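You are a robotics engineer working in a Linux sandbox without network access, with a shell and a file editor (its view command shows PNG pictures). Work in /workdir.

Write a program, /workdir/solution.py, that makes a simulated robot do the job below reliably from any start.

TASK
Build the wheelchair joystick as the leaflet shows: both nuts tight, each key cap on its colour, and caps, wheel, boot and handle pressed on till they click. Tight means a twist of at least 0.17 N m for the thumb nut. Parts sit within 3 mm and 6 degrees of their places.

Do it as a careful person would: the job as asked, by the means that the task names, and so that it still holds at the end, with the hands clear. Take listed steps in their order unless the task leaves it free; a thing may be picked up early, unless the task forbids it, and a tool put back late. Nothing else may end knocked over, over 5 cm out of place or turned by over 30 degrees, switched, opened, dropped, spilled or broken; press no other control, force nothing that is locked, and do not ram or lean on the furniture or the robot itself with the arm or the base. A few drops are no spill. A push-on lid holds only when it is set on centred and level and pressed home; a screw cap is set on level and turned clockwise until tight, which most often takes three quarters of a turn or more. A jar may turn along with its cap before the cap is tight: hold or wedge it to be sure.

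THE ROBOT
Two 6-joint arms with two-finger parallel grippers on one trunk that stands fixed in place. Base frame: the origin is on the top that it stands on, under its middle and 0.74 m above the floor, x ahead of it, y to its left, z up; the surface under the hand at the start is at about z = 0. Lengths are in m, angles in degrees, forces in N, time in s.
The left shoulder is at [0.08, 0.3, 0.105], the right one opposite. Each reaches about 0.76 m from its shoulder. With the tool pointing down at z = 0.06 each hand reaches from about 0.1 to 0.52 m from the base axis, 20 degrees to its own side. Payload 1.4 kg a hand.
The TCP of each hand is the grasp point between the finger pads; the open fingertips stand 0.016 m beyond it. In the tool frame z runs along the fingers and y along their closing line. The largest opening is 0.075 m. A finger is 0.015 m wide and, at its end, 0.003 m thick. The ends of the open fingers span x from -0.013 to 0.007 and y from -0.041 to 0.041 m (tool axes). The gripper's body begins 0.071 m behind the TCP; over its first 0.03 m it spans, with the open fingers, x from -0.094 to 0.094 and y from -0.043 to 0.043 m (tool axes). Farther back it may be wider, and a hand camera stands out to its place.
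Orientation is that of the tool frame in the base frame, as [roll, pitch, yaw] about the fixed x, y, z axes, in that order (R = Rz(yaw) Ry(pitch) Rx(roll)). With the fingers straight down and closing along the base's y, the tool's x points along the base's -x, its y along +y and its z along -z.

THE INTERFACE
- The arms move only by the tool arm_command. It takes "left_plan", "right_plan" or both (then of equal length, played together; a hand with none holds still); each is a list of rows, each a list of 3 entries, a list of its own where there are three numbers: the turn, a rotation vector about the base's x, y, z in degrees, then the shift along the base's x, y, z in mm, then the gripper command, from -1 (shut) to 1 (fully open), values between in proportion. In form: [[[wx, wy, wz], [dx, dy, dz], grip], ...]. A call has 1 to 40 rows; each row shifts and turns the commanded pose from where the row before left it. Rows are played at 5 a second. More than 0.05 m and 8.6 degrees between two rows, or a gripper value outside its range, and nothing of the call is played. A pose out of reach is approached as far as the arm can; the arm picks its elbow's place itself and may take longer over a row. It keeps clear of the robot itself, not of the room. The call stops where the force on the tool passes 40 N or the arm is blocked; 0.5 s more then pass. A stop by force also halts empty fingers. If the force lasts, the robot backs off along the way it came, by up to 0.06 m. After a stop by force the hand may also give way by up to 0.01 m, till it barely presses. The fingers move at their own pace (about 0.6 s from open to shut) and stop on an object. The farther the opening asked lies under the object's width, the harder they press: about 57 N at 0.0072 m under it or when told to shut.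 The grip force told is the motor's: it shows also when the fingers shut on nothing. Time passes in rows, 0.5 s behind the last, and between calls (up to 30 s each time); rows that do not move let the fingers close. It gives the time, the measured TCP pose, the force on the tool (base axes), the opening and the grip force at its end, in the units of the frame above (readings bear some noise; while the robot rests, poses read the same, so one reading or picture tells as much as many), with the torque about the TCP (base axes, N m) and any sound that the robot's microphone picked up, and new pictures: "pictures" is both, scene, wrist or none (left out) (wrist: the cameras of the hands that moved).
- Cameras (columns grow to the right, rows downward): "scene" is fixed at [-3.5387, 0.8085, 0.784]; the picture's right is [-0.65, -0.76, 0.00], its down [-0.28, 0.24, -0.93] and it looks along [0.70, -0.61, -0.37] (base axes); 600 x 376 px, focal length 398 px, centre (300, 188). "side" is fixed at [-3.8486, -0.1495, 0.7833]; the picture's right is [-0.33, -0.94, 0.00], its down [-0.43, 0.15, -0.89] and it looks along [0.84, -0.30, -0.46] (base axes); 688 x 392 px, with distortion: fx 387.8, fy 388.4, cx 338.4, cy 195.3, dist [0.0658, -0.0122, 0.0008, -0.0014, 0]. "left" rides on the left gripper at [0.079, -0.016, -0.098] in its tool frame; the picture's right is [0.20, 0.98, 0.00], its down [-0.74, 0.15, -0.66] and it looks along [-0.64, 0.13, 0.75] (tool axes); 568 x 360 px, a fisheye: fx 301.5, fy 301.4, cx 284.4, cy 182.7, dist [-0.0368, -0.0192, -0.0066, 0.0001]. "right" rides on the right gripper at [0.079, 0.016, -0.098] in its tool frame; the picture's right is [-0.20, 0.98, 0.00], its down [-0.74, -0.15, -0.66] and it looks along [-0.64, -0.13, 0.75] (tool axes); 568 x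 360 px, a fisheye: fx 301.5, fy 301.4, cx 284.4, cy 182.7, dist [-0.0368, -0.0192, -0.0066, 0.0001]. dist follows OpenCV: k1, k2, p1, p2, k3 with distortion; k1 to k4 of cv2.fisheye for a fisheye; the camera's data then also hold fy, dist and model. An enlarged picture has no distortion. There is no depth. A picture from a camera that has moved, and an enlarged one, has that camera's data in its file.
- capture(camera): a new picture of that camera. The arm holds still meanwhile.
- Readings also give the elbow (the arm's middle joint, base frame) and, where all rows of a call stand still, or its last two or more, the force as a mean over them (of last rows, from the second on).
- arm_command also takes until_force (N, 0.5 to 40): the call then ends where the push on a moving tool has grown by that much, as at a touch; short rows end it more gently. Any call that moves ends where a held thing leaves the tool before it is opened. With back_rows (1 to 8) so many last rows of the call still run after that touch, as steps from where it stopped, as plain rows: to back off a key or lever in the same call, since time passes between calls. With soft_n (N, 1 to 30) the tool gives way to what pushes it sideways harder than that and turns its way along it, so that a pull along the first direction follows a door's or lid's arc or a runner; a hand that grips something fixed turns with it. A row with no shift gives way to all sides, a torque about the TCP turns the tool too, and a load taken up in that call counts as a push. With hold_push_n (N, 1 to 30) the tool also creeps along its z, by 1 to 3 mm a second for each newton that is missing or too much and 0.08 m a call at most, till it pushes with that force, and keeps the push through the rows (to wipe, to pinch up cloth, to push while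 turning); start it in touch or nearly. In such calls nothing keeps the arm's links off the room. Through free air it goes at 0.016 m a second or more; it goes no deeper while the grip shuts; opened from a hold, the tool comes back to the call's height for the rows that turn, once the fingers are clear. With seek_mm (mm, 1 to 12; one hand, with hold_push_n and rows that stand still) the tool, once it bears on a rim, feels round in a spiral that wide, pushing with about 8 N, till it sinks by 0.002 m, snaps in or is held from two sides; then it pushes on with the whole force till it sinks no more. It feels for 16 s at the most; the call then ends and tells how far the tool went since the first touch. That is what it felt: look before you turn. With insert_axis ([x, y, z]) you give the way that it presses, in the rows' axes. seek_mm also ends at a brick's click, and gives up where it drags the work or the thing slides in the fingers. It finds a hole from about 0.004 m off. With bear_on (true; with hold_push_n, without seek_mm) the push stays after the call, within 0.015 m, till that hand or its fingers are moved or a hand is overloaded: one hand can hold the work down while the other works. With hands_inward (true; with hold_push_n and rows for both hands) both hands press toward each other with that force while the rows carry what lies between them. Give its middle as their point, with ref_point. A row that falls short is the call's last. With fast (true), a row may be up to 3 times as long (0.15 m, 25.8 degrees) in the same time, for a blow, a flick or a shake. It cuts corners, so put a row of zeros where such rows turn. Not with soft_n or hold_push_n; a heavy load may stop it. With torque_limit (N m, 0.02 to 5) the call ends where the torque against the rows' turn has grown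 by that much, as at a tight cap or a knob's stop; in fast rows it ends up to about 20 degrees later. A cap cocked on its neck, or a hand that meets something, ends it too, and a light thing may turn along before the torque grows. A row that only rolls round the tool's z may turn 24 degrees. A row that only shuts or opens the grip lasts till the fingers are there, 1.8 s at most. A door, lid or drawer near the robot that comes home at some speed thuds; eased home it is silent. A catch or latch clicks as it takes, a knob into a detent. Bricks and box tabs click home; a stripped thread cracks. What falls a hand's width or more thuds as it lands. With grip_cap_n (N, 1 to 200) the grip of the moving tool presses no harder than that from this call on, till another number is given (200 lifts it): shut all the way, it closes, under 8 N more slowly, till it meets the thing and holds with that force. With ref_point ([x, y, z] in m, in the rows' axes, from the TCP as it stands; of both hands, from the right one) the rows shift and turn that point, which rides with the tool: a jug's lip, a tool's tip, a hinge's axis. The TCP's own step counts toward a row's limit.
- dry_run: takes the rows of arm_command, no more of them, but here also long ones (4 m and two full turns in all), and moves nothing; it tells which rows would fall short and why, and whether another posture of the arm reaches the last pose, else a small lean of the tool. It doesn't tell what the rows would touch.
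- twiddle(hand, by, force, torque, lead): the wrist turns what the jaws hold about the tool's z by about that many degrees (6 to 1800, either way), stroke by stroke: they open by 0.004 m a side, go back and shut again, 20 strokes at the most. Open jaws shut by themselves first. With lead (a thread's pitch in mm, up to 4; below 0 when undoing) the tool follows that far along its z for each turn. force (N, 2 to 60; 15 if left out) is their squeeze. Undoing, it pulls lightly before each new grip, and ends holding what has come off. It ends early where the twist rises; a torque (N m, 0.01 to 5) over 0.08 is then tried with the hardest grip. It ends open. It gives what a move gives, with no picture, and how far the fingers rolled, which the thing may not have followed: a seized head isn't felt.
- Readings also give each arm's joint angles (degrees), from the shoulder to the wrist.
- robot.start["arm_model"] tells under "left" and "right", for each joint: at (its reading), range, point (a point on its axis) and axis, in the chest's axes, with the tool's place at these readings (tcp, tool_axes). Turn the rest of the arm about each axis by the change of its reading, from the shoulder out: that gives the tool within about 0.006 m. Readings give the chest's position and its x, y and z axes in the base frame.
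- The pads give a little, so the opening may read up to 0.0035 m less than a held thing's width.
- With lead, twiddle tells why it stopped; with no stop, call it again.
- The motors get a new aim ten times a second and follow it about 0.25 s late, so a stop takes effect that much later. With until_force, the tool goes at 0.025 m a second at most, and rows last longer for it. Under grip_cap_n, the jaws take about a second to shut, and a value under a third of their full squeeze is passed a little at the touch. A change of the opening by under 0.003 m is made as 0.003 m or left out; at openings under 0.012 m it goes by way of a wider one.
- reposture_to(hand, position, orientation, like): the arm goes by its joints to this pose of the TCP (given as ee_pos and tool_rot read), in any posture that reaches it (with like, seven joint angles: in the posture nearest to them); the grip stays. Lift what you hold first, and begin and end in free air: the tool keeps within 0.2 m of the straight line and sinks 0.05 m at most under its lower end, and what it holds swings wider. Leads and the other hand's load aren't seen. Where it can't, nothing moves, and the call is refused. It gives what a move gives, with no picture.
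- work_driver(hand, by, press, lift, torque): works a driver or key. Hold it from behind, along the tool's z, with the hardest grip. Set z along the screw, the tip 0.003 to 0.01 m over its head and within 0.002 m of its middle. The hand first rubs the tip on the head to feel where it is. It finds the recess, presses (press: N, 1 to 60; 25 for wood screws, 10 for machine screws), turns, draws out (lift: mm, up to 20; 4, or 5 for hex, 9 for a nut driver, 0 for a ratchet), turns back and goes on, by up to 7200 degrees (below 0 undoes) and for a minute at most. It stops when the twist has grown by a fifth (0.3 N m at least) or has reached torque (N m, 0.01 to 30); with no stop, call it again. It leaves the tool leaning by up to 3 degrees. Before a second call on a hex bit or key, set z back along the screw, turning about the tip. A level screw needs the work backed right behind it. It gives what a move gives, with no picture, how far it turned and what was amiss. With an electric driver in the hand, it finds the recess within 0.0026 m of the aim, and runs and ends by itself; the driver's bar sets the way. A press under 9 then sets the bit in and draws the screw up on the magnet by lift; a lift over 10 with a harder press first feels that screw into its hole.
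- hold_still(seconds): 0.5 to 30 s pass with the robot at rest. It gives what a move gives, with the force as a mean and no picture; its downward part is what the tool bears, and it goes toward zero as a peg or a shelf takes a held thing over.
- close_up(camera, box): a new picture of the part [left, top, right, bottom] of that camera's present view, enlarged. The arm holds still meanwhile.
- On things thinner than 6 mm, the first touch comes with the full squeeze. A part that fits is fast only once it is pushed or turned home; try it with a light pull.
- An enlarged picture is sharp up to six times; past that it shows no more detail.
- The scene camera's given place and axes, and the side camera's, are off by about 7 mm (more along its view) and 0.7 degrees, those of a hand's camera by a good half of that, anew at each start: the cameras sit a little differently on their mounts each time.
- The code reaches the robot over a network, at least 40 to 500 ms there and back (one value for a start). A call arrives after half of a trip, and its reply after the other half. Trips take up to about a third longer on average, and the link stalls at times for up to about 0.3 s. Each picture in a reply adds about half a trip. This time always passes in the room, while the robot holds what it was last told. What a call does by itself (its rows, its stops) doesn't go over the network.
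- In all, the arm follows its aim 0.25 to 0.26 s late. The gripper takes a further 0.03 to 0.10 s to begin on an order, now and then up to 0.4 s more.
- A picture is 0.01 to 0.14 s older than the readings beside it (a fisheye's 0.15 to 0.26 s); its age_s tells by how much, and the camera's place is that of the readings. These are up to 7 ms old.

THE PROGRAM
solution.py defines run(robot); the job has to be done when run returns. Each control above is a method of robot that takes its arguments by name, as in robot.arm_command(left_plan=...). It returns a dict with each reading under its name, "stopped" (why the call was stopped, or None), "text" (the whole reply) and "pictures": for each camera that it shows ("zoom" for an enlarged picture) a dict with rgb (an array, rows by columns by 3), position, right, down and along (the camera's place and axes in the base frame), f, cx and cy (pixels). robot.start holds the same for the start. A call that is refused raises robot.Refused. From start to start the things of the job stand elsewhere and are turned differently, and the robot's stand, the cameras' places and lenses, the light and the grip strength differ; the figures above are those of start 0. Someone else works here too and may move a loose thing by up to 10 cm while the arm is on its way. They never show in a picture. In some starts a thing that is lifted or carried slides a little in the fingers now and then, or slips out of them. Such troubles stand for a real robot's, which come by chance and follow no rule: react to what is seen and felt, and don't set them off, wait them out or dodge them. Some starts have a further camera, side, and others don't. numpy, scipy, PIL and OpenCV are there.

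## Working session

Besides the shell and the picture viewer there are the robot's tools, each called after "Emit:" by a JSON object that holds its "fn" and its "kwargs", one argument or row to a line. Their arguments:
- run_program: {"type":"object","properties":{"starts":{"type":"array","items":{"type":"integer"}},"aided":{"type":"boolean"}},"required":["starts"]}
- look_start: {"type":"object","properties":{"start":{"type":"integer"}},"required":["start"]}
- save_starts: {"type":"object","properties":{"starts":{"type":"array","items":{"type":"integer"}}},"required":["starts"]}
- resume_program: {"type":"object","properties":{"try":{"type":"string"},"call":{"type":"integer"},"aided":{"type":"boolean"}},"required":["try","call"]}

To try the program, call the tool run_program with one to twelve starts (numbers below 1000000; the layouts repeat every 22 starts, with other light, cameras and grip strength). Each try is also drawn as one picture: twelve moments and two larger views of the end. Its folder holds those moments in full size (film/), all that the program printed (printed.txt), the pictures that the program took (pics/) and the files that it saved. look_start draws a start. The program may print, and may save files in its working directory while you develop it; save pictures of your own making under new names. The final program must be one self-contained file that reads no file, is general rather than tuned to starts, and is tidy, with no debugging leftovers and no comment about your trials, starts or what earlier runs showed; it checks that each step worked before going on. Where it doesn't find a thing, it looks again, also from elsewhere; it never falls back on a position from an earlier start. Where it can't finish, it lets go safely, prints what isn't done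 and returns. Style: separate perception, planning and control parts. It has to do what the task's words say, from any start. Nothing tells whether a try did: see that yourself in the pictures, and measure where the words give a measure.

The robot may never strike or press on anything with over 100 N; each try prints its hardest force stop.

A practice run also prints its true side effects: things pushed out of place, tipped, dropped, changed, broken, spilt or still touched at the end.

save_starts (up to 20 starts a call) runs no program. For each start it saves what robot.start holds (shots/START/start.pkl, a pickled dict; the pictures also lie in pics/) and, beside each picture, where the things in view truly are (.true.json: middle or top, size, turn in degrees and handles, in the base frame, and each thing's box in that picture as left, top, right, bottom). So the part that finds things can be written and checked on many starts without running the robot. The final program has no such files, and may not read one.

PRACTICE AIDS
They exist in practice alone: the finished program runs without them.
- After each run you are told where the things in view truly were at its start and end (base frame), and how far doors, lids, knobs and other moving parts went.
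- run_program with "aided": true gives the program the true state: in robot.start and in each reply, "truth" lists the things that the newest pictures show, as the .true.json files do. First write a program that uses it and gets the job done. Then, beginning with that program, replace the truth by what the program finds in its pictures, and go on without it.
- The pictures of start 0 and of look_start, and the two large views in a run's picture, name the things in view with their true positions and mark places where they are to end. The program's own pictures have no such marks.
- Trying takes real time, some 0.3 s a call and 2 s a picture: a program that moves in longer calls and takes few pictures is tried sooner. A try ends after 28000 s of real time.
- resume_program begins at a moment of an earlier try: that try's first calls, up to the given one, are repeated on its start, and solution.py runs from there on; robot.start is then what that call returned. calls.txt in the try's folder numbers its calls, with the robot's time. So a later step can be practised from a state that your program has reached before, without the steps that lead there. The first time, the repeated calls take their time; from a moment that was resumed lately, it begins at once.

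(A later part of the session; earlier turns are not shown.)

```bash
cd /workdir && cat src/i_job.py src/h_handling.py
```

```text
# ======================================================================================================================
# The job
# ======================================================================================================================

TRIES, MOVES = 6, 8
PROBES = 1.2 * MM * np.array([(0, 0), (0, 1), (0, -1), (1, 0), (-1, 0), (1, 1), (-1, 1), (-1, -1), (1, -1),
                              (0, -2), (0, 2), (2, 0), (-2, 0)])
PRESSES = (12, 20, 27, 33)
PITCH, SWING = 1 * MM, 100
RUNNING_PUSH, TIGHTENING_PUSH = 12, 17
SLANT = 0.15  # The push on a nut slants toward the middle of the case, which would tip under a push on its end.
SNUG_TWIST, LEAST_TWIST, FULL_TWIST = 0.15, 0.24, 0.30


class Job(Hands):
    """The steps of the leaflet. The right hand does them; the left one brings what lies on its side."""

    def __init__(self, robot):
        super().__init__(robot)
        self.seated = {}
        self.done = []  # DEBUG

    def persist(self, step):
        for attempt in range(TRIES):
            try:
                self.recover(look=attempt > 0)
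                self.place_case()
                self.do(step)
                return
            except Setback as setback:
                print(f"Setback with the {step.kind.name}: {setback}.")
                log("SETBACK", setback)  # DEBUG
        raise Setback(f"the {step.kind.name} could not be fitted")

    def place_case(self):
        """Sees to it that the case stands where the right arm can do every step."""
        case = self.world.part(CASE)
        for _ in range(MOVES):
            if is_bench(self.world, case.pose):
                return
            self.advance(case, seating_ways(CASE, 0))
        raise Setback("the case cannot be brought to a place to build at")

    def fetch(self, step):
        """Gets a step's part into the right hand, in a grasp with which it can be seated."""
        world, arm, kind, ways = self.world, self.right, step.kind, seating_ways(step.kind, step.yaw)
        for _ in range(MOVES):
            things = [thing for thing in world.loose if thing.kind.upright is kind]
            direct = [(cost, grasp, thing) for thing in things if thing.kind is kind
                      for cost, grasp in grasps_for(world, thing, [arm], ways)[:4] if not grasp.grip.astride]
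            for _, grasp, thing in sorted(direct, key=lambda entry: entry[0]):
                if self.can_take(thing, grasp):
                    self.take(thing, grasp)
                    arm.hold = aligned(arm.hold, step)
                    return thing
            self.advance(min(things, key=lambda thing: polar(arm, thing.pose)[1]), ways)
        raise Setback(f"the {kind.name} cannot be brought within reach")

    def do(self, step):
        log("STEP", step.kind.name)  # DEBUG
        arm, thing = self.right, self.seated.get(step)
        if thing is None or not thing.built:
            if step.kind.long:
                self.sight_host(step)
            thing = self.seated[step] = self.fetch(step)
            self.seat(step)
        else:
            self.return_to_seat(step)
        if step.fastening and not thing.fast:
            (self.screw if step.fastening == "screw" else self.press)(step)
            thing.fast = True
        if arm.held:
            arm.open(max(arm.width, step.kind.grips[0].width) + 10 * MM)
            arm.lift(step.kind.high[2] - step.kind.grips[0].tips[2] + 14 * MM)
        self.confirm(step)

    def come_beside(self, step, hold):
        """Takes the hand over a seat, and so far to one side that a held part does not hide it."""
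        seat = levelled(self.world.part(step.host).pose @ step.seat)
        goals = [seat @ shift(0, side * step.aside, step.clear + 6 * MM) @ inverse(hold) for side in (-1, 1)]
        self.travel(self.right, next(self.free_stances(self.right, goals, MARGIN), goals[1]))

    def sight_host(self, step):
        """Measures the host before a part is fetched that hides it. The hand comes the same way, for its backlash."""
        arm, host, tool = self.right, self.world.part(step.host), step.kind.grips[0].tool(step.yaw)
        self.make_way_for(arm)
        arm.opening = OPEN
        self.come_beside(step, inverse(tool) @ shift(z=-8 * MM))
        arm.slide(levelled(host.pose @ step.seat) @ shift(z=step.clear + 14 * MM) @ tool)
        self.look_at(arm, host, arm.snap())

    def seat(self, step):
        """Lines the held part up with its seat by sight, and lowers it there."""
        world, arm, host = self.world, self.right, self.world.part(step.host)
        seat = step.seat

        def over(height, x=0.0, y=0.0):
            return levelled(host.pose @ seat) @ shift(x, y, height) @ inverse(arm.hold)

        self.come_beside(step, arm.hold)
        self.check_hold(arm)
        seen = self.measure(arm, host, arm.snap())
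        if not step.kind.long or distance(seen, host.pose) > 3 * MM or abs(yaw_of(inverse(seen) @ host.pose)) > 1:
            world.move(host, seen)
        if step.spigot:
            owner, pieces = step.spigot
            seat = inverse(host.pose) @ find_spigot(arm.snap(apply(host.pose @ seat, pieces[0].points)), pieces,
                                                    host.pose @ seat, world.bodies(world.part(owner), arm.held))
        arm.settle(over(step.clear + 5 * MM), 1.5 * MM, 2.5 * MM)
        arm.settle(over(step.mouth + 4 * MM), 1.0 * MM, 2 * MM)
        picture = arm.snap()
        self.check_hold(arm, picture)
        if not step.kind.long:
            self.look_at(arm, host, picture)
        arm.sounds = ""
        for probe in PROBES @ about("z", step.yaw)[:2, :2].T:
            arm.settle(over(step.mouth + 3 * MM, *probe), 0.45 * MM, 2 * MM)
            if self.sink(step, (host.pose @ seat)[2, 3]):
                arm.held.pose, arm.held.built = levelled(host.pose @ seat) @ shift(z=step.rest), True
                return
            arm.slide(shift(z=over(step.mouth + 4 * MM)[2, 3] - arm.aimed[2, 3]) @ arm.aimed)
        arm.slide(shift(z=step.clear - step.mouth + 3 * MM) @ arm.aimed)
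        raise Setback(f"the {step.kind.name} does not go into its seat")

    def sink(self, step, level):
        """Lowers the held part by stages. Where it sticks it is pushed lightly, and more firmly once it has entered.

        Tells whether it got to where it rests.
        """
        arm = self.right
        stages = np.linspace(step.mouth + 3 * MM, step.rest - 0.5 * MM, 2 + int((step.mouth - step.rest) / (7 * MM)))
        for height in level + stages[1:]:
            arm.slide(shift(z=height - arm.load[2, 3]) @ arm.aimed, 0.15)
            log("   sunk to", (arm.load[2, 3] - level) / MM, "of", (height - level) / MM)  # DEBUG
            posture = arm.aim_angles
            for force in (4, 9):
                entered = arm.load[2, 3] < level + step.mouth - 3 * MM
                if (arm.load[2, 3] > height + 1.5 * MM and (entered or force == 4)
                        or force == 4 and height == level + stages[-1]):
                    arm.push(posture, force)
                    arm.push(posture, 0)
                    log("   felt", force, (arm.load[2, 3] - level) / MM)  # DEBUG
            if arm.load[2, 3] > height + 2.4 * MM and "snap" not in arm.sounds:
                return False
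        return True

    def look_at_seated(self, step, spread):
        """Measures the host and the part in its seat. Tells how far the part is from where it belongs."""
        arm, host, thing = self.right, self.world.part(step.host), self.seated[step]
        picture = arm.snap()
        if not thing.kind.long:
            self.look_at(arm, host, picture)
        fit = refit(picture, thing.kind, thing.pose, self.world.bodies(thing), spread)
        log("   seated", thing.kind.name, step_between(host.pose @ step.seat, fit.pose) / U, fit.support, fit.weakest); show(picture, thing.kind.pieces, fit)  # DEBUG
        if not fit.good(0.4):
            if not thing.fast:
                thing.lose(thing.pose)
            raise Setback(f"the {thing.kind.name} is not in its seat")
        return fit.pose

    def seat_grasp(self, step, yaw):
        grip = copy.copy(step.kind.grips[0])
        grip.force = FULL_GRIP
        return Grasp(self.right, step.kind, grip, yaw, 0, 11 * MM)

    def return_to_seat(self, step):
        """Goes back to a part that is in its seat, and grips it anew if it is not yet fast."""
        thing, grasp = self.seated[step], self.seat_grasp(step, step.yaw)
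        self.approach(thing, grasp)
        if step.fastening and not thing.fast:
            thing.pose = self.look_at_seated(step, (0.2, 0.2, 0.01, 1, 1, 1))
            self.descend(thing, grasp)
            self.close_on(thing, grasp)

    def press(self, step):
        """Pushes the held part down, harder by stages, till it has clicked."""
        arm = self.right
        arm.shut()
        posture = arm.angles
        for force in PRESSES:
            if arm.push(posture, force) or "snap" in arm.sounds:
                break
        arm.push(posture, 0)
        if "snap" not in arm.sounds:
            raise Setback(f"the {step.kind.name} did not click")

    def screw(self, step):
        """Runs the held nut down stroke by stroke till it is snug, then tightens it."""
        arm, nut, snug = self.right, self.seated[step], False
        slant = SLANT * unit((self.world.part(CASE).pose - nut.pose)[:3, 3] * (1, 1, 0))
        for _ in range(30):
            if snug and self.tighten(slant):
                return
            snug = not snug and self.stroke(step, slant)
            arm.open(self.seat_grasp(step, 0).opening)
            arm.follow(turning(arm, arm.aimed, nut.pose[:3, 3], self.hand_yaw(nut) - (30 if snug else SWING)))
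            nut.pose = levelled(self.look_at_seated(step, (0.2, 0.2, 0.01, 1.5, 1.5, 0.1)))
            self.close_on(nut, self.seat_grasp(step, self.hand_yaw(nut) - 3))
        raise Setback("the nut does not get tight")

    def hand_yaw(self, thing):
        return yaw_of(inverse(thing.pose) @ self.right.tool @ DOWN)

    def stroke(self, step, slant):
        """Turns the nut as far as the wrist goes, pressing down to keep the case still. Tells whether it got snug."""
        arm, nut = self.right, self.seated[step]
        start = self.hand_yaw(nut)
        path = turning(arm, arm.tool, arm.load[:3, 3], start + SWING, PITCH * (start + SWING) / 360)
        arm.push(path[0], RUNNING_PUSH, 1, slant)
        snug = arm.twist(path[1:], SNUG_TWIST)
        arm.ease(path)
        height = nut.pose[2, 3] - (self.world.part(step.host).pose @ step.seat)[2, 3]
        nut.pose = shift(z=-min(PITCH * (start - self.hand_yaw(nut)) / 360, height)) @ nut.pose
        log("   stroke", start, self.hand_yaw(nut), "height", height / MM, snug)  # DEBUG
        return bool(snug)

    def tighten(self, slant):
        """Turns the nut by small steps under a firm push while reading the twist. Tells whether it got tight."""
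        arm, twists = self.right, [0.0, 0.0]
        path = turning(arm, arm.tool, arm.load[:3, 3], 50, step=4)
        for angles in path:
            stopped = arm.push(angles, TIGHTENING_PUSH, 3, slant)
            twists.append(float(arm.read("wrist_torque")[2]))
            if stopped or twists[-1] >= FULL_TWIST or LEAST_TWIST <= twists[-1] < twists[-3] + 0.015:
                break
        arm.ease(path)
        log("   twists", np.array(twists[2:]))  # DEBUG
        return min(twists[-2:]) >= LEAST_TWIST or twists[-1] >= FULL_TWIST

    def confirm(self, step):
        """Checks in a picture that the part sits in its place."""
        host, thing = self.world.part(step.host), self.seated[step]
        thing.pose = host.pose @ step.seat @ pose(rotation=(inverse(host.pose) @ thing.pose)[:3, :3])
        found = self.look_at_seated(step, (0.5, 0.5, 2, 2, 2, 0.3 if step.fastening else 1.5))
        if np.linalg.norm(found[:3, 3] - thing.pose[:3, 3]) > 2.8 * MM:
            raise Setback(f"the {thing.kind.name} is not quite home")

    def leave(self):
        """Puts down anything that is still held and takes both hands clear."""
        for thing in self.world.things:
            thing.lost = False
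        for action in (self.back_off, functools.partial(self.recover, look=False)):
            with contextlib.suppress(Setback):
                action()
        for arm in self.arms:
            with contextlib.suppress(Setback):
                if arm.held:
                    self.let_go(arm)
                self.park(arm)


def run(robot):
    job, left = Job(robot), list(STEPS)
    try:
        job.survey()
        while left:
            job.persist(left[0])
            left.pop(0)
    except (Setback, robot.Refused) as trouble:
        print(f"Stopped: {trouble}. Not done: {', '.join(step.kind.name for step in left)}.")
    job.leave()
    if not left:
        print("The joystick is built.")
# ======================================================================================================================
# Control: looking round, taking things and setting them down
# ======================================================================================================================

VIEWS = [(0.29, 0.135, 8, 0, 80), (0.16, 0.22, 25, 15, 0), (0.17, 0.14, 5, 0, 35),
         (0.28, 0.135, 8, 0, -80), (0.16, 0.22, 25, -15, 0), (0.17, 0.14, 5, 0, -35)]
FAR_VIEWS = [(0.42, 0.115, 15, 0, 40), (0.37, 0.115, 0, 0, -80), (0.46, 0.12, 28, 0, 85), (0.42, 0.115, 15, 0, -95)]
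FAR_BEARINGS = np.linspace(10, 80, 8)
INNER_BEARINGS = np.linspace(0, 100, 11)
OUTER_BEARINGS = {"right": np.linspace(-15, -90, 6), "left": (-15, -30, -45)}
MARGIN = 15 * MM


class Hands:
    """Both arms at work on the table."""

    def __init__(self, robot):
        self.right, self.left = self.arms = Arm(robot, "right"), Arm(robot, "left")
        self.world = World(self.arms)

    def travel(self, arm, goal, margin=MARGIN):
        path = next((path for path in routes(self.world, arm, goal, margin) if arm.can_follow(path)), None)
        if path is None:
            raise Setback("there is no free way for the hand")
        if arm.follow(path, 0.6 if arm.held else 1.0):
            reached = np.abs(np.array(path) - arm.angles).max(1).argmin()
            arm.follow(path[reached::-1][:5], 0.5)
            raise Setback("the hand was stopped on its way")

    def free_stances(self, arm, stances, margin):
        for goal in stances:
            angles = reach(arm, goal)
            if angles is not None and clearance(self.world, arm, angles, arm.outline_points()) >= margin:
                yield goal

    def park(self, arm):
        if not arm.parked:
            stances = [stance(arm, bearing, 0.15, 0.16, 10) for bearing in (-25, -15, -5, 5, 15)]
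            self.travel(arm, next(self.free_stances(arm, stances, MARGIN), stances[-1]))
            arm.parked = True

    def make_way_for(self, arm):
        self.park(self.left if arm is self.right else self.right)

    def look_round(self, arm, bearings, views=VIEWS, margin=MARGIN):
        """Pictures from many postures along a ring round the arm's base."""
        pictures = []
        for bearing, (radius, *rest) in zip(bearings, itertools.cycle(views)):
            stances = [stance(arm, bearing, radius - shorter, *rest) for shorter in (0, 0.04, 0.08, 0.14)]
            for goal in itertools.islice(self.free_stances(arm, stances, margin), 1):
                with contextlib.suppress(Setback):
                    self.travel(arm, goal, margin)
                    pictures.append(arm.snap())
        return pictures

    def calibrate_arms(self):
        """Each arm looks over the middle first, and swings outward only as far as it has seen the table go."""
        world, pictures = self.world, []
        self.right.slide(stance(self.right, 0, 0.25, 0.14, 5), 0.6)
        for arm, margin in ((self.right, MARGIN), (self.left, 40 * MM)):
            escape = way_out(world, arm, margin)
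            if escape:
                arm.follow(escape, 0.5)
            own = self.look_round(arm, INNER_BEARINGS, VIEWS, margin)
            learn_hand(arm.calibration, own)
            pictures += own
            world.leaflet = find_leaflet(calibrate(pictures))
            self.park(arm)
        world.learn_table(Chart(pictures, world.fixtures))
        for arm in self.arms:
            pictures += self.look_round(arm, OUTER_BEARINGS[arm.name])
            self.park(arm)
        return pictures

    def survey(self):
        """Calibrates both arms and finds the leaflet, the parts and the bare table."""
        world, pictures = self.world, self.calibrate_arms()
        world.leaflet = find_leaflet(calibrate(pictures))
        missing = self.find_parts(PARTS, pictures)
        self.refine(pictures)
        for arm in self.arms:
            pictures += self.look_round(arm, FAR_BEARINGS, FAR_VIEWS)
            self.park(arm)
        self.refine(pictures)
        missing = self.find_parts(missing, pictures)
        world.learn_table(Chart(pictures, world.fixtures))
        world.things += [Thing(kind, shift(0.3), lost=True) for kind in missing]
        log("found", [(thing.kind.name, thing.pose[:3, 3] / MM, thing.lost) for thing in world.things])  # DEBUG

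    def find_parts(self, kinds, pictures):
        """Notes the parts that the pictures show. Gives the kinds that they do not."""
        world, missing = self.world, []
        chart = Chart(pictures, world.fixtures)
        for kind in kinds:
            thing = find(chart, RESTING[kind], world.things)
            if thing:
                world.things.append(thing)
            else:
                missing.append(kind)
        return missing

    def refine(self, pictures):
        """Calibrates again with the parts as marks of known height, and fits the parts anew."""
        world, before = self.world, [picture.camera for picture in pictures]
        world.leaflet = find_leaflet(calibrate(pictures, anchors_of(world.things, pictures)))
        for thing in world.things:
            for view in best_views(pictures, thing.pose, thing.kind, 1):
                thing.pose = view.camera @ inverse(before[pictures.index(view)]) @ thing.pose
            rest_on_table(thing, pictures, world.bodies(thing))

    def look_near(self, arm, frame):
        """Pictures of the table round a place."""
        self.make_way_for(arm)
        arm.opening = arm.opening if arm.held else OPEN
        bearing = np.clip(-np.sign(arm.linkage.base[1]) * polar(arm, frame)[0], -80, 85)
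        return self.look_round(arm, bearing + np.array([20, 5, 10, -20, -5, -10]))

    def review(self, pictures):
        """Checks that the loose things in these pictures are still where they were."""
        for thing in self.world.loose:
            if len(best_views(pictures, thing.pose, thing.kind, 3)) == 3 and all(thing is not arm.held for arm in self.arms):
                fit = verify(pictures, thing.kind, thing.pose, self.world.bodies(thing))
                log("   review", thing.kind.name, step_between(thing.pose, fit.pose) / U, fit.support, fit.weakest)  # DEBUG
                thing.lost = not fit.good(0.35) or distance(fit.pose, thing.pose) > 4 * MM

    def views_for(self, thing):
        """More and more pictures: first round where a thing was, then all over the table with both cameras."""
        yield []
        nearer = min(self.arms, key=lambda arm: polar(arm, thing.pose)[1] - (0.1 if arm is self.right else 0))
        yield self.look_near(nearer, thing.pose)
        for arm in self.arms:
            self.make_way_for(arm)
            yield self.look_round(arm, [*INNER_BEARINGS, *OUTER_BEARINGS[arm.name]])
            yield self.look_round(arm, FAR_BEARINGS, FAR_VIEWS)

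    def search(self, thing, pictures):
        """Looks for a lost thing, beginning with the given pictures."""
        world, group = self.world, self.world.group(thing)
        kinds = [merged(group)] if len(group) > 1 else RESTING[thing.kind.upright]
        held = [arm.held for arm in self.arms]
        known = [other for other in world.built + world.loose if other not in group + held]
        for more in self.views_for(thing):
            pictures += more
            found = find(Chart(pictures, world.fixtures), kinds, known) if pictures else None
            if found:
                rest_on_table(found, pictures, [other.body for other in known])
                world.move(thing, found.pose)
                thing.kind, thing.lost = thing.kind if thing.built else found.kind, False
                log("FOUND", thing.kind.name, thing.pose[:3, 3] / MM, yaw_of(thing.pose))  # DEBUG
                return
        raise Setback(f"the {thing.kind.upright.name} is nowhere to be seen")

    def measure(self, arm, thing, picture=None):
        """Where a thing stands by the hand's camera. If it is not there, it is lost, with all that is built on it."""
        picture = picture or arm.snap(apply(thing.pose, thing.kind.box))
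        first, (shape, own) = self.world.group(thing)[0], self.world.sight(thing)
        fit = follow_up(picture, shape, shift(z=-first.pose[2, 3]) @ thing.pose, self.world.bodies(*own, arm.held))
        log("   look", thing.kind.name, step_between(thing.pose, fit.pose) / U, fit.support, fit.weakest, fit.length / MM, "z", fit.pose[2, 3] / MM); show(picture, shape.pieces, fit)  # DEBUG
        if not fit.good():
            first.lost = True
            raise Setback(f"the {thing.kind.name} is not where it was")
        return fit.pose

    def look_at(self, arm, thing, picture=None):
        self.world.move(thing, self.measure(arm, thing, picture))

    def check_hold(self, arm, picture=None, lifted=True):
        """Measures how the held part sits in the fingers."""
        picture, shape = picture or arm.snap(apply(arm.load, arm.held.kind.box)), self.world.sight(arm.held)[0]
        fit = refit_in_hand(picture, shape, arm.hold, self.world.bodies(*self.world.group(arm.held)), lifted)
        show(picture, shape.pieces, Fit(picture.tool @ fit.pose))  # DEBUG
        if fit.good(0.35):
            arm.hold = fit.pose
            picture.load = shape.pieces, arm.hold

    def close_on(self, thing, grasp):
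        """Brings the open fingers, which are close by, round a thing and shuts them."""
        arm = grasp.arm
        if arm.settle(levelled(thing.pose) @ grasp.tool, 1.0 * MM) > 3 * MM:
            raise Setback(f"something keeps the fingers from the {thing.kind.name}")
        planned = inverse(grasp.tool)
        hold = nudge(planned, step_between(planned, inverse(arm.tool) @ levelled(thing.pose)) * (0, 1, 0, 1, 0, 1))
        arm.shut(grasp.grip.force)
        if not 0.55 * grasp.grip.width < arm.width < grasp.grip.width + 3 * MM:
            arm.open(grasp.opening)
            raise Setback(f"the fingers did not close on the {thing.kind.name}")
        arm.held, arm.hold = thing, hold

    def approach(self, thing, grasp):
        """Takes the open hand to just over a thing."""
        self.make_way_for(grasp.arm)
        grasp.arm.opening = grasp.opening
        self.travel(grasp.arm, above(levelled(thing.pose) @ grasp.tool, grasp.rise))

    def descend(self, thing, grasp):
        for rise in (grasp.rise - 8 * MM, 7 * MM):
            grasp.arm.guide(above(levelled(thing.pose) @ grasp.tool, rise))

    def take(self, thing, grasp):
        log("TAKE", thing.kind.name, thing.pose[:3, 3] / MM, grasp.arm.name, grasp.yaw, grasp.lean, grasp.opening / MM)  # DEBUG
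        self.approach(thing, grasp)
        self.look_at(grasp.arm, thing)
        self.descend(thing, grasp)
        self.close_on(thing, grasp)
        self.check_hold(grasp.arm, lifted=False)
        grasp.arm.lift(28 * MM)

    def put(self, grasp, place):
        """Sets the held thing down on the table."""
        arm, thing = grasp.arm, grasp.arm.held
        log("PUT", thing.kind.name, place[:3, 3] / MM, yaw_of(place))  # DEBUG
        self.travel(arm, shift(z=25 * MM) @ place @ inverse(arm.hold))
        self.check_hold(arm)
        goal = place @ inverse(arm.hold)
        arm.settle(shift(z=7 * MM) @ goal, 3 * MM, 4 * MM)
        arm.slide(shift(z=goal[2, 3] - arm.tool[2, 3] - 2.5 * MM) @ arm.aimed, 0.15)
        log("   down", (arm.tool[2, 3] - goal[2, 3]) / MM)  # DEBUG
        if arm.tool[2, 3] > goal[2, 3] + 5 * MM:
            raise Setback(f"something lies under the {thing.kind.name}")
        self.world.move(thing, flat_pose(*arm.load[:2, 3], yaw_of(arm.load)))
        arm.open(grasp.opening)
        arm.lift(grasp.rise)
        self.look_at(arm, thing)

    def carry(self, thing, station):
        """Moves a thing to a station. Tells whether it could."""
        for grasp, setting, place in station.transfers(self.world, thing):
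            if self.can_take(thing, grasp):
                self.take(thing, grasp)
                if station.kind is not thing.kind:
                    thing.kind, grasp.arm.hold = station.kind, grasp.arm.hold @ thing.kind.rest
                self.put(setting, place)
                return True
        return False

    def can_take(self, thing, grasp):
        """Asks the robot whether a grasp keeps clear of the robot itself."""
        self.make_way_for(grasp.arm)
        tool, arm = levelled(thing.pose) @ grasp.tool, grasp.arm
        path = [reach(arm, goal, 0.0) for goal in (raised(arm, above(tool, grasp.rise)), above(tool, grasp.rise), tool)]
        arm.opening = grasp.opening
        return all(angles is not None for angles in path) and arm.can_follow(
            list(np.linspace(arm.aim_angles, path[0], 20)) + path)

    def advance(self, thing, ways):
        """Makes one move toward the right hand's being able to take a thing in one of these ways."""
        moves = itertools.chain(((thing, station) for station in stations(self.world, thing, ways)),
                                clearings(self.world, thing, ways))
        if not any(self.carry(*move) for move in moves):
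            raise Setback(f"the {thing.kind.upright.name} cannot be brought within reach")

    def set_aside(self, arm):
        """Puts down whatever the hand holds, at a free place close by."""
        thing = arm.held
        thing.pose = thing.pose if thing.built else levelled(arm.load)
        grasp = Grasp(arm, thing.kind, thing.kind.grips[0], 0, 0)
        grasp.tool = inverse(arm.hold)
        place = Station(thing.kind, spots(self.world, arm, thing, thing.kind)).best_place(self.world, thing, grasp)[1]
        if place is None:
            raise Setback(f"there is no room for the {thing.kind.name}")
        self.put(grasp, place)

    def let_go(self, arm):
        """Lowers the held thing where the hand is, till it rests on something, and opens the fingers."""
        for _ in range(40):
            if arm.tool[2, 3] - arm.aimed[2, 3] > 5 * MM or arm.load[2, 3] < 1 * MM:
                break
            arm.slide(shift(z=-4 * MM) @ arm.aimed)
        arm.open(OPEN)
        arm.lift(0.06)

    def back_off(self):
        """Lifts the hands from where they were at work. A part that is in its seat stays there."""
        for arm in (arm for arm in self.arms if not arm.parked):
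            if arm.opening == 0 and (not arm.held or arm.held.built and arm.held.kind is not CASE):
                arm.open(arm.width + 10 * MM)
            arm.lift(0.06)

    def recover(self, look):
        """Finds what is lost and puts down what is held; after a setback it first looks where it happened."""
        pictures = []
        if look:
            self.back_off()
            arm = self.right if self.left.parked else self.left
            pictures = self.look_near(arm, arm.tool)
            self.review(pictures)
        for thing in (thing for thing in self.world.things if thing.lost):
            self.search(thing, pictures)
        for arm in (arm for arm in self.arms if arm.held):
            self.set_aside(arm)
```

Emit:
{"fn": "resume_program", "kwargs": {
  "try": "031_start6",
  "call": 754,
  "aided": true
}}

```text
start 6: the program ran to its end; ended at 2511 s after 283 calls; force stops 0; side effects: none; picture: runs/033_start6/film.png
truly, at the start (base frame, m): joystick case middle [0.373, -0.135, 0.028], turned 44.0 degrees; stick unit middle [0.347, -0.048, 0.043], turned -36.0 degrees; joystick cover middle [0.152, 0.062, 0.01], turned -50.0 degrees; thumb nut middle [0.61, -0.164, 0.007], turned 178.0 degrees; thumb nut middle [0.528, -0.459, 0.007], turned -142.0 degrees; key cap middle [0.484, -0.318, 0.006], turned 90.0 degrees; key cap middle [0.26, -0.439, 0.006], turned 114.0 degrees; speed wheel middle [0.37, -0.368, 0.008], turned -106.0 degrees; rubber boot middle [0.261, -0.248, 0.013], turned 24.0 degrees; stick handle middle [0.441, -0.163, 0.014], turned 128.0 degrees; calculator middle [0.24, 0.382, 0.01], turned -53.0 degrees; joystick leaflet middle [0.486, 0.078, 0.133], turned -45.0 degrees
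truly, at the end (base frame, m): joystick case middle [0.268, -0.513, 0.028], turned -40.0 degrees; stick unit middle [0.291, -0.532, 0.047], turned -40.0 degrees; joystick cover middle [0.268, -0.513, 0.043], turned -39.0 degrees; thumb nut middle [0.327, -0.563, 0.05], turned 92.0 degrees; thumb nut middle [0.209, -0.464, 0.05], turned 72.0 degrees; key cap middle [0.27, -0.491, 0.05], turned 145.0 degrees; key cap middle [0.259, -0.505, 0.05], turned -58.0 degrees; key cap middle [0.247, -0.519, 0.05], turned 144.0 degrees; speed wheel middle [0.235, -0.486, 0.053], turned -134.0 degrees; rubber boot middle [0.291, -0.532, 0.057], turned -40.0 degrees; stick handle middle [0.291, -0.532, 0.099], turned 124.0 degrees; calculator middle [0.24, 0.382, 0.01], turned -53.0 degrees; joystick leaflet middle [0.489, 0.086, 0.133], turned -43.0 degrees
Setback with the handle: the handle is not where it was.
Setback with the handle: the handle does not go into its seat.
calls 1037 clock 2510.4 cpu 31
```

```bash
cd /workdir && cat src/g_control.py src/b_models.py dev/x_full.py
```

```text
# ======================================================================================================================
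# Control: moving one arm
# ======================================================================================================================

class Arm:
    """One arm with its gripper and camera. Poses given to it and read from it are true ones, not the motors'."""

    def __init__(self, robot, name):
        self.robot, self.name, self.reply = robot, name, robot.start
        self.linkage = Linkage(robot.start["arm_model"][name], np.array(robot.start["chest position"]))
        self.lens = Picture(robot.start["pictures"][name])
        self.calibration = Calibration(self.linkage, inverse(self.told) @ self.lens.told)
        self.aim, self.opening, self.pushed = self.told, OPEN, np.zeros(3)
        self.held = self.hold = None
        self.parked, self.sounds = False, ""

    def read(self, what):
        return np.array(self.reply[f"{self.name}_{what}"], float)

    @property
    def told(self):
        return pose(self.read("ee_pos"), Rotation.from_euler("xyz", self.read("tool_rot"), degrees=True).as_matrix())

    @property
    def width(self):
        return max(float(self.read("width")), 0.0)

    @property
    def angles(self):
        return self.linkage.angles(self.told)

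    @property
    def tool(self):
        return self.calibration.true_tool(self.angles)

    @property
    def aim_angles(self):
        return self.linkage.angles(self.aim)

    @property
    def aimed(self):
        return self.calibration.true_tool(self.aim_angles)

    @property
    def load(self):
        """Where the held part is."""
        return self.tool @ self.hold

    def outline_points(self):
        points = hand_points(max(self.width, self.opening))
        return np.r_[points, apply(self.hold, self.held.kind.skin)] if self.held else points

    def note(self, reply):
        """Keeps a reply's readings. Tells why the move ended early, if it did."""
        self.reply, self.parked = reply, False
        self.sounds += str(reply.get("heard", ""))
        log(self.name, "reply", note(self))  # DEBUG
        trouble = reply["stopped"] or next((key for key in reply if "out of reach" in key), None)
        if trouble:
            self.aim, self.pushed = self.told, np.zeros(3)
        if self.held and self.width < 0.4 * self.held.kind.grips[0].width:
            thing, self.held = self.held, None
            thing.lose(self.load)
            raise Setback(f"the {thing.kind.name} slipped out of the fingers")
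        return trouble

    def rows(self, aims):
        steps = (step_between(a, b) for a, b in zip([self.aim, *aims], aims))
        return [[(step[:3] / DEG).tolist(), (step[3:] / MM).tolist(), 2 * self.opening / OPEN - 1] for step in steps]

    def can_follow(self, path):
        """Asks the robot whether a path of motor angles keeps clear of the robot itself."""
        picks = np.unique(np.linspace(0, len(path) - 1, 30).round().astype(int))
        reply = self.robot.dry_run(**{f"{self.name}_plan": self.rows([self.linkage.tool(path[k]) for k in picks])})
        log("dry", reply["text"][:200])  # DEBUG
        return "would fall short" not in reply["text"]

    def play(self, aims, **options):
        """Plays one row for each motor pose."""
        for first in range(0, len(aims), 40):
            reply = self.robot.arm_command(**{f"{self.name}_plan": self.rows(aims[first:first + 40])}, **options)
            self.aim = aims[first:first + 40][-1]
            trouble = self.note(reply)
            if trouble:
                return trouble
        return None

    def follow(self, path, pace=1.0, rest=3):
        """Follows a path of motor angles, starting and ending gently, then rests for some rows."""
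        path = np.array([self.aim_angles] + list(path))
        tools = [self.linkage.tool(angles) for angles in path]
        steps = np.array([step_between(a, b) for a, b in zip(tools, tools[1:])])
        lengths = np.maximum(np.linalg.norm(steps[:, 3:], axis=1) / 0.03, np.linalg.norm(steps[:, :3], axis=1) / 0.12)
        marks = np.r_[0, np.cumsum(lengths / pace + 1e-9)]
        ramp = [0.25, 0.5, 0.75] if marks[-1] > 2 else []
        rows = np.r_[ramp, np.ones(int(np.ceil(max(marks[-1] - 2 * sum(ramp), 0)))), ramp[::-1]]
        times = np.cumsum(rows) / rows.sum() * marks[-1]
        aims = [self.linkage.tool(np.array([np.interp(t, marks, column) for column in path.T])) for t in times]
        return self.play(aims + aims[-1:] * rest)

    def slide(self, goal, pace=0.35):
        """Moves the tool's aim in a straight line."""
        path = straight(self, self.aimed, goal)
        if path is None:
            raise Setback("a straight move is out of reach")
        if self.follow(path, pace):
            raise Setback("the hand was stopped")

    def guide(self, goal):
        """Moves the tool by what it lacks to a pose, which makes up for how it trails its aim."""
        self.slide(nudge(self.aimed, step_between(self.tool, goal)))

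    def settle(self, goal, sideways, upward=1.5 * MM):
        """Brings the tool to a pose, judged at the fingertips or under the held part. Tells how much too high it is."""
        points = apply(self.hold, self.held.kind.box[::2]) if self.held else np.array([(0, 0, 16 * MM)])
        self.guide(goal)
        for left in range(5, -1, -1):
            miss = apply(goal, points) - apply(self.tool, points)
            log("   miss", miss.mean(0) / MM, np.linalg.norm(miss[:, :2], axis=1).max() / MM)  # DEBUG
            there = np.linalg.norm(miss[:, :2], axis=1).max() < sideways and abs(miss[:, 2].mean()) < upward
            if there or not left or self.tool[2, 3] - self.aimed[2, 3] > 8 * MM:
                return -miss[:, 2].mean()
            self.slide(nudge(self.aimed, np.r_[0, 0, step_between(self.tool, goal)[2], miss.mean(0)]))

    def lift(self, rise):
        """Draws the hand up and back along its fingers; at the end of its reach it also draws in."""
        inward = unit((self.linkage.base - self.aimed[:3, 3]) * (1, 1, 0))
        rise = np.clip(TRAVEL_HEIGHT - self.aimed[2, 3], 0, rise)
        goals = (pose(inward * drawn) @ above(self.aimed, rise) for drawn in np.arange(0, 0.08, 0.005))
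        self.slide(next((goal for goal in goals if straight(self, self.aimed, goal)), self.aimed))

    def push(self, angles, force, rest=2, slant=0.0):
        """Ramps to a downward push with the arm in a posture. The slant is its sideways share, as a vector."""
        goal, rise = force * (np.array([0, 0, -1.0]) + slant), force + self.pushed[2]
        levels = np.linspace(self.pushed, goal, 2 + int(max(rise / 4, -rise / 8)))[1:]
        aims = [self.linkage.tool(self.calibration.pushing(angles, level)) for level in levels]
        self.pushed = goal
        return self.play(aims + aims[-1:] * rest)

    def twist(self, path, torque):
        """Follows a path under the present push till the twist rises. Tells whether it did."""
        aims = [self.linkage.tool(self.calibration.pushing(angles, self.pushed)) for angles in path]
        return self.play(aims + aims[-1:] * 2, torque_limit=torque)

    def ease(self, path):
        """Takes the push off, at the posture of a path that the arm has got to."""
        self.push(min(path, key=lambda angles: abs(angles[5] - self.angles[5])), 0, 1)

    def shut(self, force=FULL_GRIP):
        self.opening = 0.0
        self.play([self.aim] * 2, grip_cap_n=force)

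    def open(self, opening):
        """Lets go of what is held, and opens the fingers."""
        self.held, self.opening = None, min(opening, OPEN)
        self.play([self.aim] * 2, grip_cap_n=FULL_GRIP)

    def snap(self, points=None):
        """A picture from the hand's camera: the whole view, or enlarged round some points."""
        box = None
        if points is not None:
            self.lens.camera = self.tool @ self.calibration.mount
            pixels = np.clip(self.lens.pixels(points), 0, self.lens.size)
            low, high = pixels.min(0) - 20, pixels.max(0) + 20
            side = max((high - low).max(), 90)
            if side < 300:
                corner = np.clip((low + high - side) / 2, 0, self.lens.size - side - 1)
                box = [int(value) for value in np.r_[corner, corner + side]]
        if box is None:
            picture = Picture(self.robot.capture(camera=self.name)["pictures"][self.name])
        else:
            picture = Picture(self.robot.close_up(camera=self.name, box=box)["pictures"]["zoom"])
        picture.calibration, picture.opening, picture.told_tool = self.calibration, self.width, self.told
        picture.load = (self.held.kind.pieces, self.hold) if self.held else None
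        self.calibration.place(picture)
        if self.calibration.table_colour is not None:
            weigh_light(picture)
        return picture


# ======================================================================================================================
# Part models. Colours are relative to the table top's.
# ======================================================================================================================

TABLE = np.ones(3)
DARK = np.array([0.27, 0.30, 0.36])
BLACK = np.array([0.21, 0.22, 0.26])
SHELL = np.array([0.32, 0.36, 0.46])
PANEL = np.array([0.72, 0.80, 0.99])
PALE = np.array([0.95, 1.03, 1.24])
PEARL = np.array([0.90, 0.96, 1.15])
STEEL = np.array([1.05, 1.12, 1.32])
BRASS = np.array([0.85, 0.66, 0.20])
BLUE = np.array([0.28, 0.52, 1.10])
ORANGE = np.array([1.15, 0.63, 0.25])
RED = np.array([0.88, 0.28, 0.29])
YELLOW = np.array([1.10, 0.98, 0.26])
GREEN = np.array([0.30, 0.68, 0.40])
LACQUER = np.array([0.22, 0.50, 0.32])
OPEN = 75 * MM
FULL_GRIP = 200


@functools.lru_cache(maxsize=40)
def hand_model(opening):
    """The fingers and the gripper's body in the tool frame, for an opening in millimetres."""
    def level(z, back, front_thickness, back_thickness):
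        face = 1.33 * (16 - z) / 50
        return [(back, face, z), (6, face, z), (6, front_thickness, z), (back, back_thickness, z)]

    tip = level(15.7, -5.3, 1.9, 1.5) + [(5.4, 1.6, 16)] + level(14.7, -6.3, 2.7, 2.5)
    levels = [tip, level(-10, -29.8, 7, 4.5), level(-25, -44, 13.3, 8), level(-46, -68, 22.7, 12),
              level(-72, -94, 24, 20)]
    pieces = [Piece([(x, side * (y + opening / 2), z) for x, y, z in levels[k] + levels[k + 1]], DARK, k < 3)
              for side in (-1, 1) for k in range(4)]
    return pieces + [Piece(block(104, 88, -130, -66, x=-42), DARK, False)]


def hand_points(opening):
    """Points along the hand's lower edges and under its body and camera, for checking clearance."""
    levels = np.array([(16, -6, 3), (-10, -30, 7), (-25, -44, 13.5), (-46, -68, 23), (-68, -94, 24)])
    heights = np.arange(16, -69, -6.0)
    back, thickness = (np.interp(-heights, -levels[:, 0], levels[:, k]) for k in (1, 2))
    fingers = [(x, side * (opening / MM / 2 + y), z) for z, b, t in zip(heights, back, thickness)
               for x, y in ((6, 0), (6, t), (b, 0), (b, 0.7 * t), (b / 2 + 3, t)) for side in (-1, 1)]
    body = itertools.product(np.linspace(-94, 12, 9), np.linspace(-56, 56, 9), (-70,))
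    camera = itertools.product(np.linspace(30, 100, 6), np.linspace(-38, 38, 7), (-72,))
    return np.array(fingers + list(body) + list(camera)) * MM


class Grip:
    """Where the fingers take a part, in millimetres: their tips' height, the width, and the hand's possible yaws.

    The hand comes in over the part's top, unless it comes astride a thin part.
    """

    def __init__(self, tips, width, yaws, x=0.0, y=0.0, force=FULL_GRIP, astride=False):
        self.tips = np.array([x, y, tips]) * MM
        self.width, self.yaws, self.force, self.astride = width * MM, yaws, force, astride

    def tool(self, yaw, lean=0.0):
        """The tool's pose in the part's frame. It leans about the closing line, toward the fins if positive."""
        rise = 6 * MM * (np.cos(lean * DEG) + abs(np.sin(lean * DEG)))
        return pose(self.tips + (0, 0, rise)) @ about("z", yaw) @ about("y", -lean) @ DOWN @ shift(z=-10 * MM)


class Kind:
    """A kind of part. Its frame lies in the middle of its underside.

    period is the yaw after which it repeats, and level the height in millimetres at which it is looked for.
    """

    def __init__(self, name, pieces, period, grips, level):
        self.name, self.pieces, self.period, self.grips, self.level = name, pieces, period, grips, level * MM
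        self.corners = np.concatenate([piece.points for piece in pieces])
        self.low, self.high = self.corners.min(0), self.corners.max(0)
        self.long = self.high[0] > 0.06
        self.upright, self.rest = self, np.eye(4)
        self.box = np.array(list(itertools.product(*zip(self.low, self.high))))
        self.skin = np.array(list(itertools.product(
            *(np.linspace(a, b, 2 + int((b - a) / (12 * MM))) for a, b in zip(self.low[:2], self.high[:2])),
            (self.low[2], self.high[2]))))


def tipped(kind, rest, grips, level):
    """A kind as it lies on its side; rest is the upright kind's frame in the new one."""
    pieces = [Piece(apply(rest, piece.points) / MM, piece.colour, piece.traced) for piece in kind.pieces]
    result = Kind("lying " + kind.name, pieces, 360, grips, level)
    result.upright, result.rest = kind, rest
    return result


def disc(radius, z, x=0.0, y=0.0):
    return lathe([(radius, z - 0.02), (radius, z)], x, y)


def peg(radius, bottom, top, chamfer, x=0.0, y=0.0):
    return lathe([(radius, bottom), (radius, top - chamfer), (radius - chamfer, top)], x, y)


ANY_YAW = tuple(range(0, 360, 15))
STUDS = (-76.9, 76.9)
KEYS = {"green": (GREEN, -18), "yellow": (YELLOW, 0), "red": (RED, 18)}

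CASE_SHELL = np.array(slab(180, 56, 7.9, [(3.1, 0), (0.4, 2.8), (0, 33.2), (0.75, 34)]))

CASE = Kind("case", [
    Piece(CASE_SHELL[CASE_SHELL[:, 2] < 3], DARK),
    *(Piece(CASE_SHELL[CASE_SHELL[:, 0] * side > 0], DARK) for side in (-1, 1)),
    *(Piece(CASE_SHELL[CASE_SHELL[:, 1] * side > 24.5], DARK) for side in (-1, 1)),
    *(Piece(lathe([(6.5, 3), (6.5, 34)], x, sides=12), DARK, False) for x in STUDS),
    Piece([(-90 - z, y, x + 17.5) for x, y, z in lathe([(4.8, -1), (4.8, 11.8)], sides=16)], BLACK),
    *(Piece(peg(3, 34.5, 55, 0.8, x), STEEL) for x in STUDS),
], 360, [Grip(12, 56, (0, 180), x) for x in (0, -25, 25, -45, 45)], 15)

BOARD = Kind("circuit board", [
    Piece(block(58, 42, 0, 1.6), LACQUER),
    Piece(slab(17.8, 17.8, 0.7, [(0, 1.6), (0, 19.2), (0.5, 19.7)], y=-1.9), BLACK),
    *(Piece(peg(3.4, 1.6, 10.7, 0.4, x, -12), STEEL) for x in (-21, 21)),
    *(Piece(disc(2.6, 1.65, x, 13), 0.7 * TABLE, False) for x in (-21, 21)),
], 360, [Grip(7, 18, (0, 180), y=-2), Grip(12.5, 18, (90, 270), y=-2)], 2)

UNIT = Kind("stick unit", [
    Piece(slab(32, 32, 0.6, [(0, 0), (0, 22.8), (0.4, 23.2)]), BLUE),
    Piece(lathe([(11, 23.2), (10.2, 25.2), (8.2, 27), (5, 28.2)]), BLACK),
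    Piece(peg(5, 28.2, 85.6, 1), np.array([0.95, 0.98, 1.08])),
], 90, [Grip(52, 10, ANY_YAW), Grip(31, 10, ANY_YAW, astride=True)], 15)

COVER = Kind("cover", [
    Piece(slab(180, 56, 8.1, [(0, 0), (0, 9.3), (0.6, 9.9)]), SHELL),
    Piece(block(64, 52, 9.9, 9.95, x=-30), PANEL),
    *(Piece(disc(8.3, 10, -12, y), colour) for colour, y in KEYS.values()),
    *(Piece(peg(3, 10, 15.8, 1, -12, y), PALE) for _, y in KEYS.values()),
    Piece(peg(3, 10, 18.8, 1.3, -43), PANEL),
    Piece(lathe([(16.3, 9.9), (16.3, 15)], 30), SHELL),
], 360, [Grip(2.5, 56, (0, 180), x) for x in (0, -20, 20, -40, 40)], 9)

NUT = Kind("thumb nut", [
    Piece(lathe([(10.4, 3.4), (10.9, 3.9), (10.9, 12.5), (10.4, 13)]), BRASS),
    Piece(disc(3.27, 13.05), np.array([0.4, 0.2, 0.05])),
    Piece(lathe([(7, 0), (7, 3.4)]), 0.6 * BRASS, False),
], 0, [Grip(4, 21.5, ANY_YAW)], 9)

CAPS = {name: Kind(name + " cap", [Piece(lathe([(6.7, 0), (7, 0.3), (7, 10.7), (5.8, 12)]), colour)], 0,
                   [Grip(4, 14, ANY_YAW)], 9) for name, (colour, _) in KEYS.items()}

WHEEL = Kind("speed wheel", [Piece(lathe([(10.85, 0), (10.85, 15), (9.85, 16)]), PEARL)], 0,
             [Grip(4.5, 21.5, ANY_YAW)], 15)

BOOT = Kind("rubber boot", [
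    Piece(lathe([(21.3, 0), (21.3, 8.4), (16, 11)]), BLACK),
    Piece(lathe([(16.3, 10.5), (18.4, 12.6), (13.4, 15.2)]), BLACK),
    Piece(lathe([(13.5, 15), (15.5, 17), (10.5, 19.7)]), BLACK),
    Piece(lathe([(10, 20), (11.9, 22), (6.3, 26)]), BLACK),
], 0, [Grip(3.5, 42.5, ANY_YAW, force=10)], 9)

HANDLE = Kind("handle", [
    Piece(lathe([(10.3, 0), (10.1, 16)]), ORANGE),
    Piece(lathe([(10.1, 16), (15.2, 29), (16.2, 39), (12.7, 47), (5.6, 50.4)]), ORANGE),
], 0, [Grip(20, 32, ANY_YAW)], 15)
LYING_HANDLE = tipped(HANDLE, shift(z=14.5 * MM) @ about("y", 79.5) @ shift(z=-25 * MM), [Grip(8, 32, (0, 180), 12)], 15)

PARTS = [COVER, CASE, BOARD, UNIT, HANDLE, BOOT, NUT, NUT, WHEEL, *CAPS.values()]

RESTING = {kind: [kind] for kind in (CASE, BOARD, UNIT, COVER, NUT, WHEEL, BOOT, *CAPS.values())}
RESTING[HANDLE] = [LYING_HANDLE, HANDLE]


class Step:
    """A step of the leaflet: a part, the part that bears it, its seat there, and how it is made fast.

    heights, in millimetres over the seat: where the part is clear of all, where its fit begins, and where it rests.
    The hand takes the given yaw in the host's frame. A spigot is a pin, in the seat's frame, that the part goes over.
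    """

    def __init__(self, kind, host, seat, heights, fastening=None, yaw=0, spigot=None):
        self.kind, self.host, self.fastening, self.yaw, self.spigot = kind, host, fastening, yaw, spigot
        self.seat = pose(np.array(seat) * MM)
        self.clear, self.mouth, self.rest = np.array(heights) * MM
        self.aside = 65 * MM if kind.long else kind.high[1] + 13 * MM if spigot else 0.0


def stick_over(seat):
    return UNIT, [Piece(peg(5, 36 - seat, 55.6 - seat, 1), UNIT.pieces[-1].colour)]


STEPS = [
    Step(BOARD, CASE, (-31, 0, 8), (47, 7, 0)),
    Step(UNIT, CASE, (30, 0, 4), (51, 8, 0)),
    Step(COVER, CASE, (0, 0, 34), (56, 21, 0)),
    *(Step(NUT, COVER, (x, 0, 9.9), (14, 11, 5.5), "screw", spigot=(CASE, [Piece(peg(3, 0, 11.1, 0.8), STEEL)]))
      for x in STUDS),
    *(Step(CAPS[name], COVER, (-12, y, 9.9), (13, 6, 1), "press", 90) for name, (_, y) in KEYS.items()),
    Step(WHEEL, COVER, (-43, 0, 9.9), (16, 9, 1.5), "press"),
    Step(BOOT, COVER, (30, 0, 9.9), (46, 22, 5), "press", spigot=stick_over(9.9)),
    Step(HANDLE, COVER, (30, 0, 37), (19, 19, 2), "press", spigot=stick_over(37)),
]

LEAFLET_WIDTH, LEAFLET_LEAN = 0.42, 26.8


def rel(job):
    """true poses of the parts in the true case frame"""
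    T = job.right.robot.truth
    if not T.get('joystick case'): return
    c, yaw, tilt = T['joystick case'][0]
    log('   REL', [(n, apply(inverse(flat_pose(c[0], c[1], yaw)), e[0]).round(1).tolist(), round(wrap(e[1] - yaw), 1), e[2]) for n, l in T.items() for e in l if np.linalg.norm(e[0][:2] - c[:2]) < 95 and n != 'joystick case'])
def run(robot):
    if RESUME:
        job = resume(robot, RESUME)
    else:
        job = Job(Recorder(robot))
    left = STEPS[len(job.done):][:COUNT]
    try:
        if not RESUME:
            job.survey(); dump_state(job)
        while left:
            job.persist(left[0]); job.done.append(left.pop(0).kind.name); rel(job)
            seated, job.seated = job.seated, {}
            job.seated_list = [seated.get(step) for step in STEPS]; dump_state(job); job.seated = seated
    except (Setback, robot.Refused) as trouble:
        print(f"Stopped: {trouble}. Not done: {', '.join(step.kind.name for step in left)}.")
        log(traceback.format_exc())
    except Exception:
        print(traceback.format_exc()[-600:]); log(traceback.format_exc()); return
    job.leave()
    print('calls', _LOG['n'], 'clock', job.right.reply['clock'], 'cpu', round(time.process_time()))
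```

```bash
cd /workdir && cat dev/sh.sh; ls runs/033_start6 | head -50; grep -nE "FOUND|TAKE|PUT|STEP|SETBACK|sunk|felt|seated|REL|snap" runs/033_start6/log.txt | cut -c1-260 | head -120
```

```text
# usage: sh.sh RUN FROM TO WIDTH [pattern to drop]
cd /workdir; d=runs/$1; [ -d $d ] || d=$(ls -d runs/$1* | tail -1); awk -v a=${2:-0} -v b=${3:-99999} '{n=substr($1,2)+0; if ($1 !~ /^\[[0-9]+\]$/ || (n>=a && n<=b)) print}' $d/log.txt | sed 's/ reply t=[0-9.]* / /; s/stop=None//; s/{.head pan, tilt.: [^]]*]}//; s/  */ /g; s/\[ /[/g' | grep -v -E "dry every|target ball|^ *File |job.persist|~~~|raise Setback|run_path" | grep -v -E "${5:-zzzz}" | cut -c1-${4:-200}
calls.pkl
calls.txt
film
film.png
log.txt
ov_1001_22.jpg
ov_1006_23.jpg
ov_1010_24.jpg
ov_1011_25.jpg
ov_1012_26.jpg
ov_1017_27.jpg
ov_1017_28.jpg
ov_1034_29.jpg
ov_1034_30.jpg
ov_758_1.jpg
ov_763_2.jpg
ov_768_3.jpg
ov_773_4.jpg
ov_780_5.jpg
ov_785_6.jpg
ov_790_7.jpg
ov_795_8.jpg
ov_818_9.jpg
ov_824_10.jpg
ov_829_11.jpg
ov_834_12.jpg
ov_840_13.jpg
ov_845_14.jpg
ov_849_15.jpg
ov_850_16.jpg
ov_851_17.jpg
ov_855_18.jpg
ov_855_19.jpg
ov_992_20.jpg
ov_997_21.jpg
pics
printed.txt
solution.py
state_1034.pkl
1:[754] STEP handle
3:[755] TAKE lying handle [ 435.18 -158.53   -0.1 ] right 0 0 54.000
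16:[764] PUT lying handle [ 341.91 -197.49    0.  ] 80.000
35:[776] TAKE lying handle [ 342.07 -198.56   -0.06] left 180 33 54.000
49:[786] PUT handle [ 289.81 -107.26    0.  ] -140.000
67:[795] SETBACK the handle is not where it was
83:[814] FOUND lying handle [ 287.96 -107.35    0.05] 64.744
84:[814] STEP handle
86:[815] TAKE lying handle [ 287.96 -107.35    0.05] left 180 33 54.000
101:[825] PUT handle [ 289.81 -107.26    0.  ] -140.000
121:[837] TAKE handle [ 291.95 -106.99   -0.2 ] right 180 0 54.000
156:[857]    sunk to 18.631 of 15.167
162:[859]    felt 4 18.416
176:[864]    sunk to 18.333 of 15.167
179:[866]    felt 4 18.747
192:[871]    sunk to 18.703 of 15.167
196:[873]    felt 4 18.580
207:[877]    sunk to 18.518 of 15.167
210:[879]    felt 4 18.520
224:[884]    sunk to 16.857 of 15.167
230:[886]    felt 4 12.951
233:[887]    sunk to 10.758 of 8.333
238:[889]    felt 4 9.411
241:[890]    sunk to 4.100 of 1.500
245:[892]    felt 4 3.885
249:[894]    felt 9 3.965
257:[897]    sunk to 18.469 of 15.167
261:[899]    felt 4 18.467
277:[904]    sunk to 18.465 of 15.167
280:[906]    felt 4 18.450
302:[914]    sunk to 17.468 of 15.167
307:[916]    felt 4 12.113
311:[917]    sunk to 11.111 of 8.333
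316:[919]    felt 4 9.003
319:[920]    sunk to 4.182 of 1.500
323:[922]    felt 4 4.063
327:[924]    felt 9 5.547
343:[930]    sunk to 18.408 of 15.167
346:[932]    felt 4 18.706
357:[936]    sunk to 18.457 of 15.167
360:[938]    felt 4 18.287
380:[945]    sunk to 18.381 of 15.167
385:[947]    felt 4 17.846
406:[955]    sunk to 18.367 of 15.167
410:[957]    felt 4 18.351
425:[962]    sunk to 16.489 of 15.167
428:[963]    sunk to 8.381 of 8.333
431:[964]    sunk to 4.071 of 1.500
434:[966]    felt 4 4.166
437:[968]    felt 9 4.160
442:[970] SETBACK the handle does not go into its seat
463:[989] PUT handle [ 334.06 -422.12    0.  ] -24.000
477:[997] STEP handle
479:[998] TAKE handle [ 335.32 -422.25   -0.  ] right 0 0 54.000
521:[1021]    sunk to 15.314 of 15.167
524:[1022]    sunk to 7.315 of 8.333
527:[1023]    sunk to 3.694 of 1.500
532:[1025]    felt 4 3.895
535:[1027]    felt 9 3.675
541:[1030] right reply t=2497.1 z=107.1 lag=[-4.08 -1.98  0.25 -5.42 -3.22 38.14] F=[ 1.6 -2.2 22.3] Tz=[0.18 0.19 0.03] w=29 gf=59.8 stop=None {'heard': 'snap'}
551:[1034]    seated handle [ 0.61  0.29 -0.02  0.88 -0.72  0.32] 1.000 1.000
552:[1034]    REL [('stick unit', [29.8, 0.2, 47.0], 0.0, 0), ('joystick cover', [-0.0, 0.0, 43.0], 1.0, 0), ('thumb nut', [77.3, -0.4, 50.0], 132.0, 0), ('thumb nut', [-76.7, -0.4, 50.0], 111.0, 0), ('key cap', [-12.6, 18.1, 50.0], -175.0, 0), ('key cap', [-1
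```

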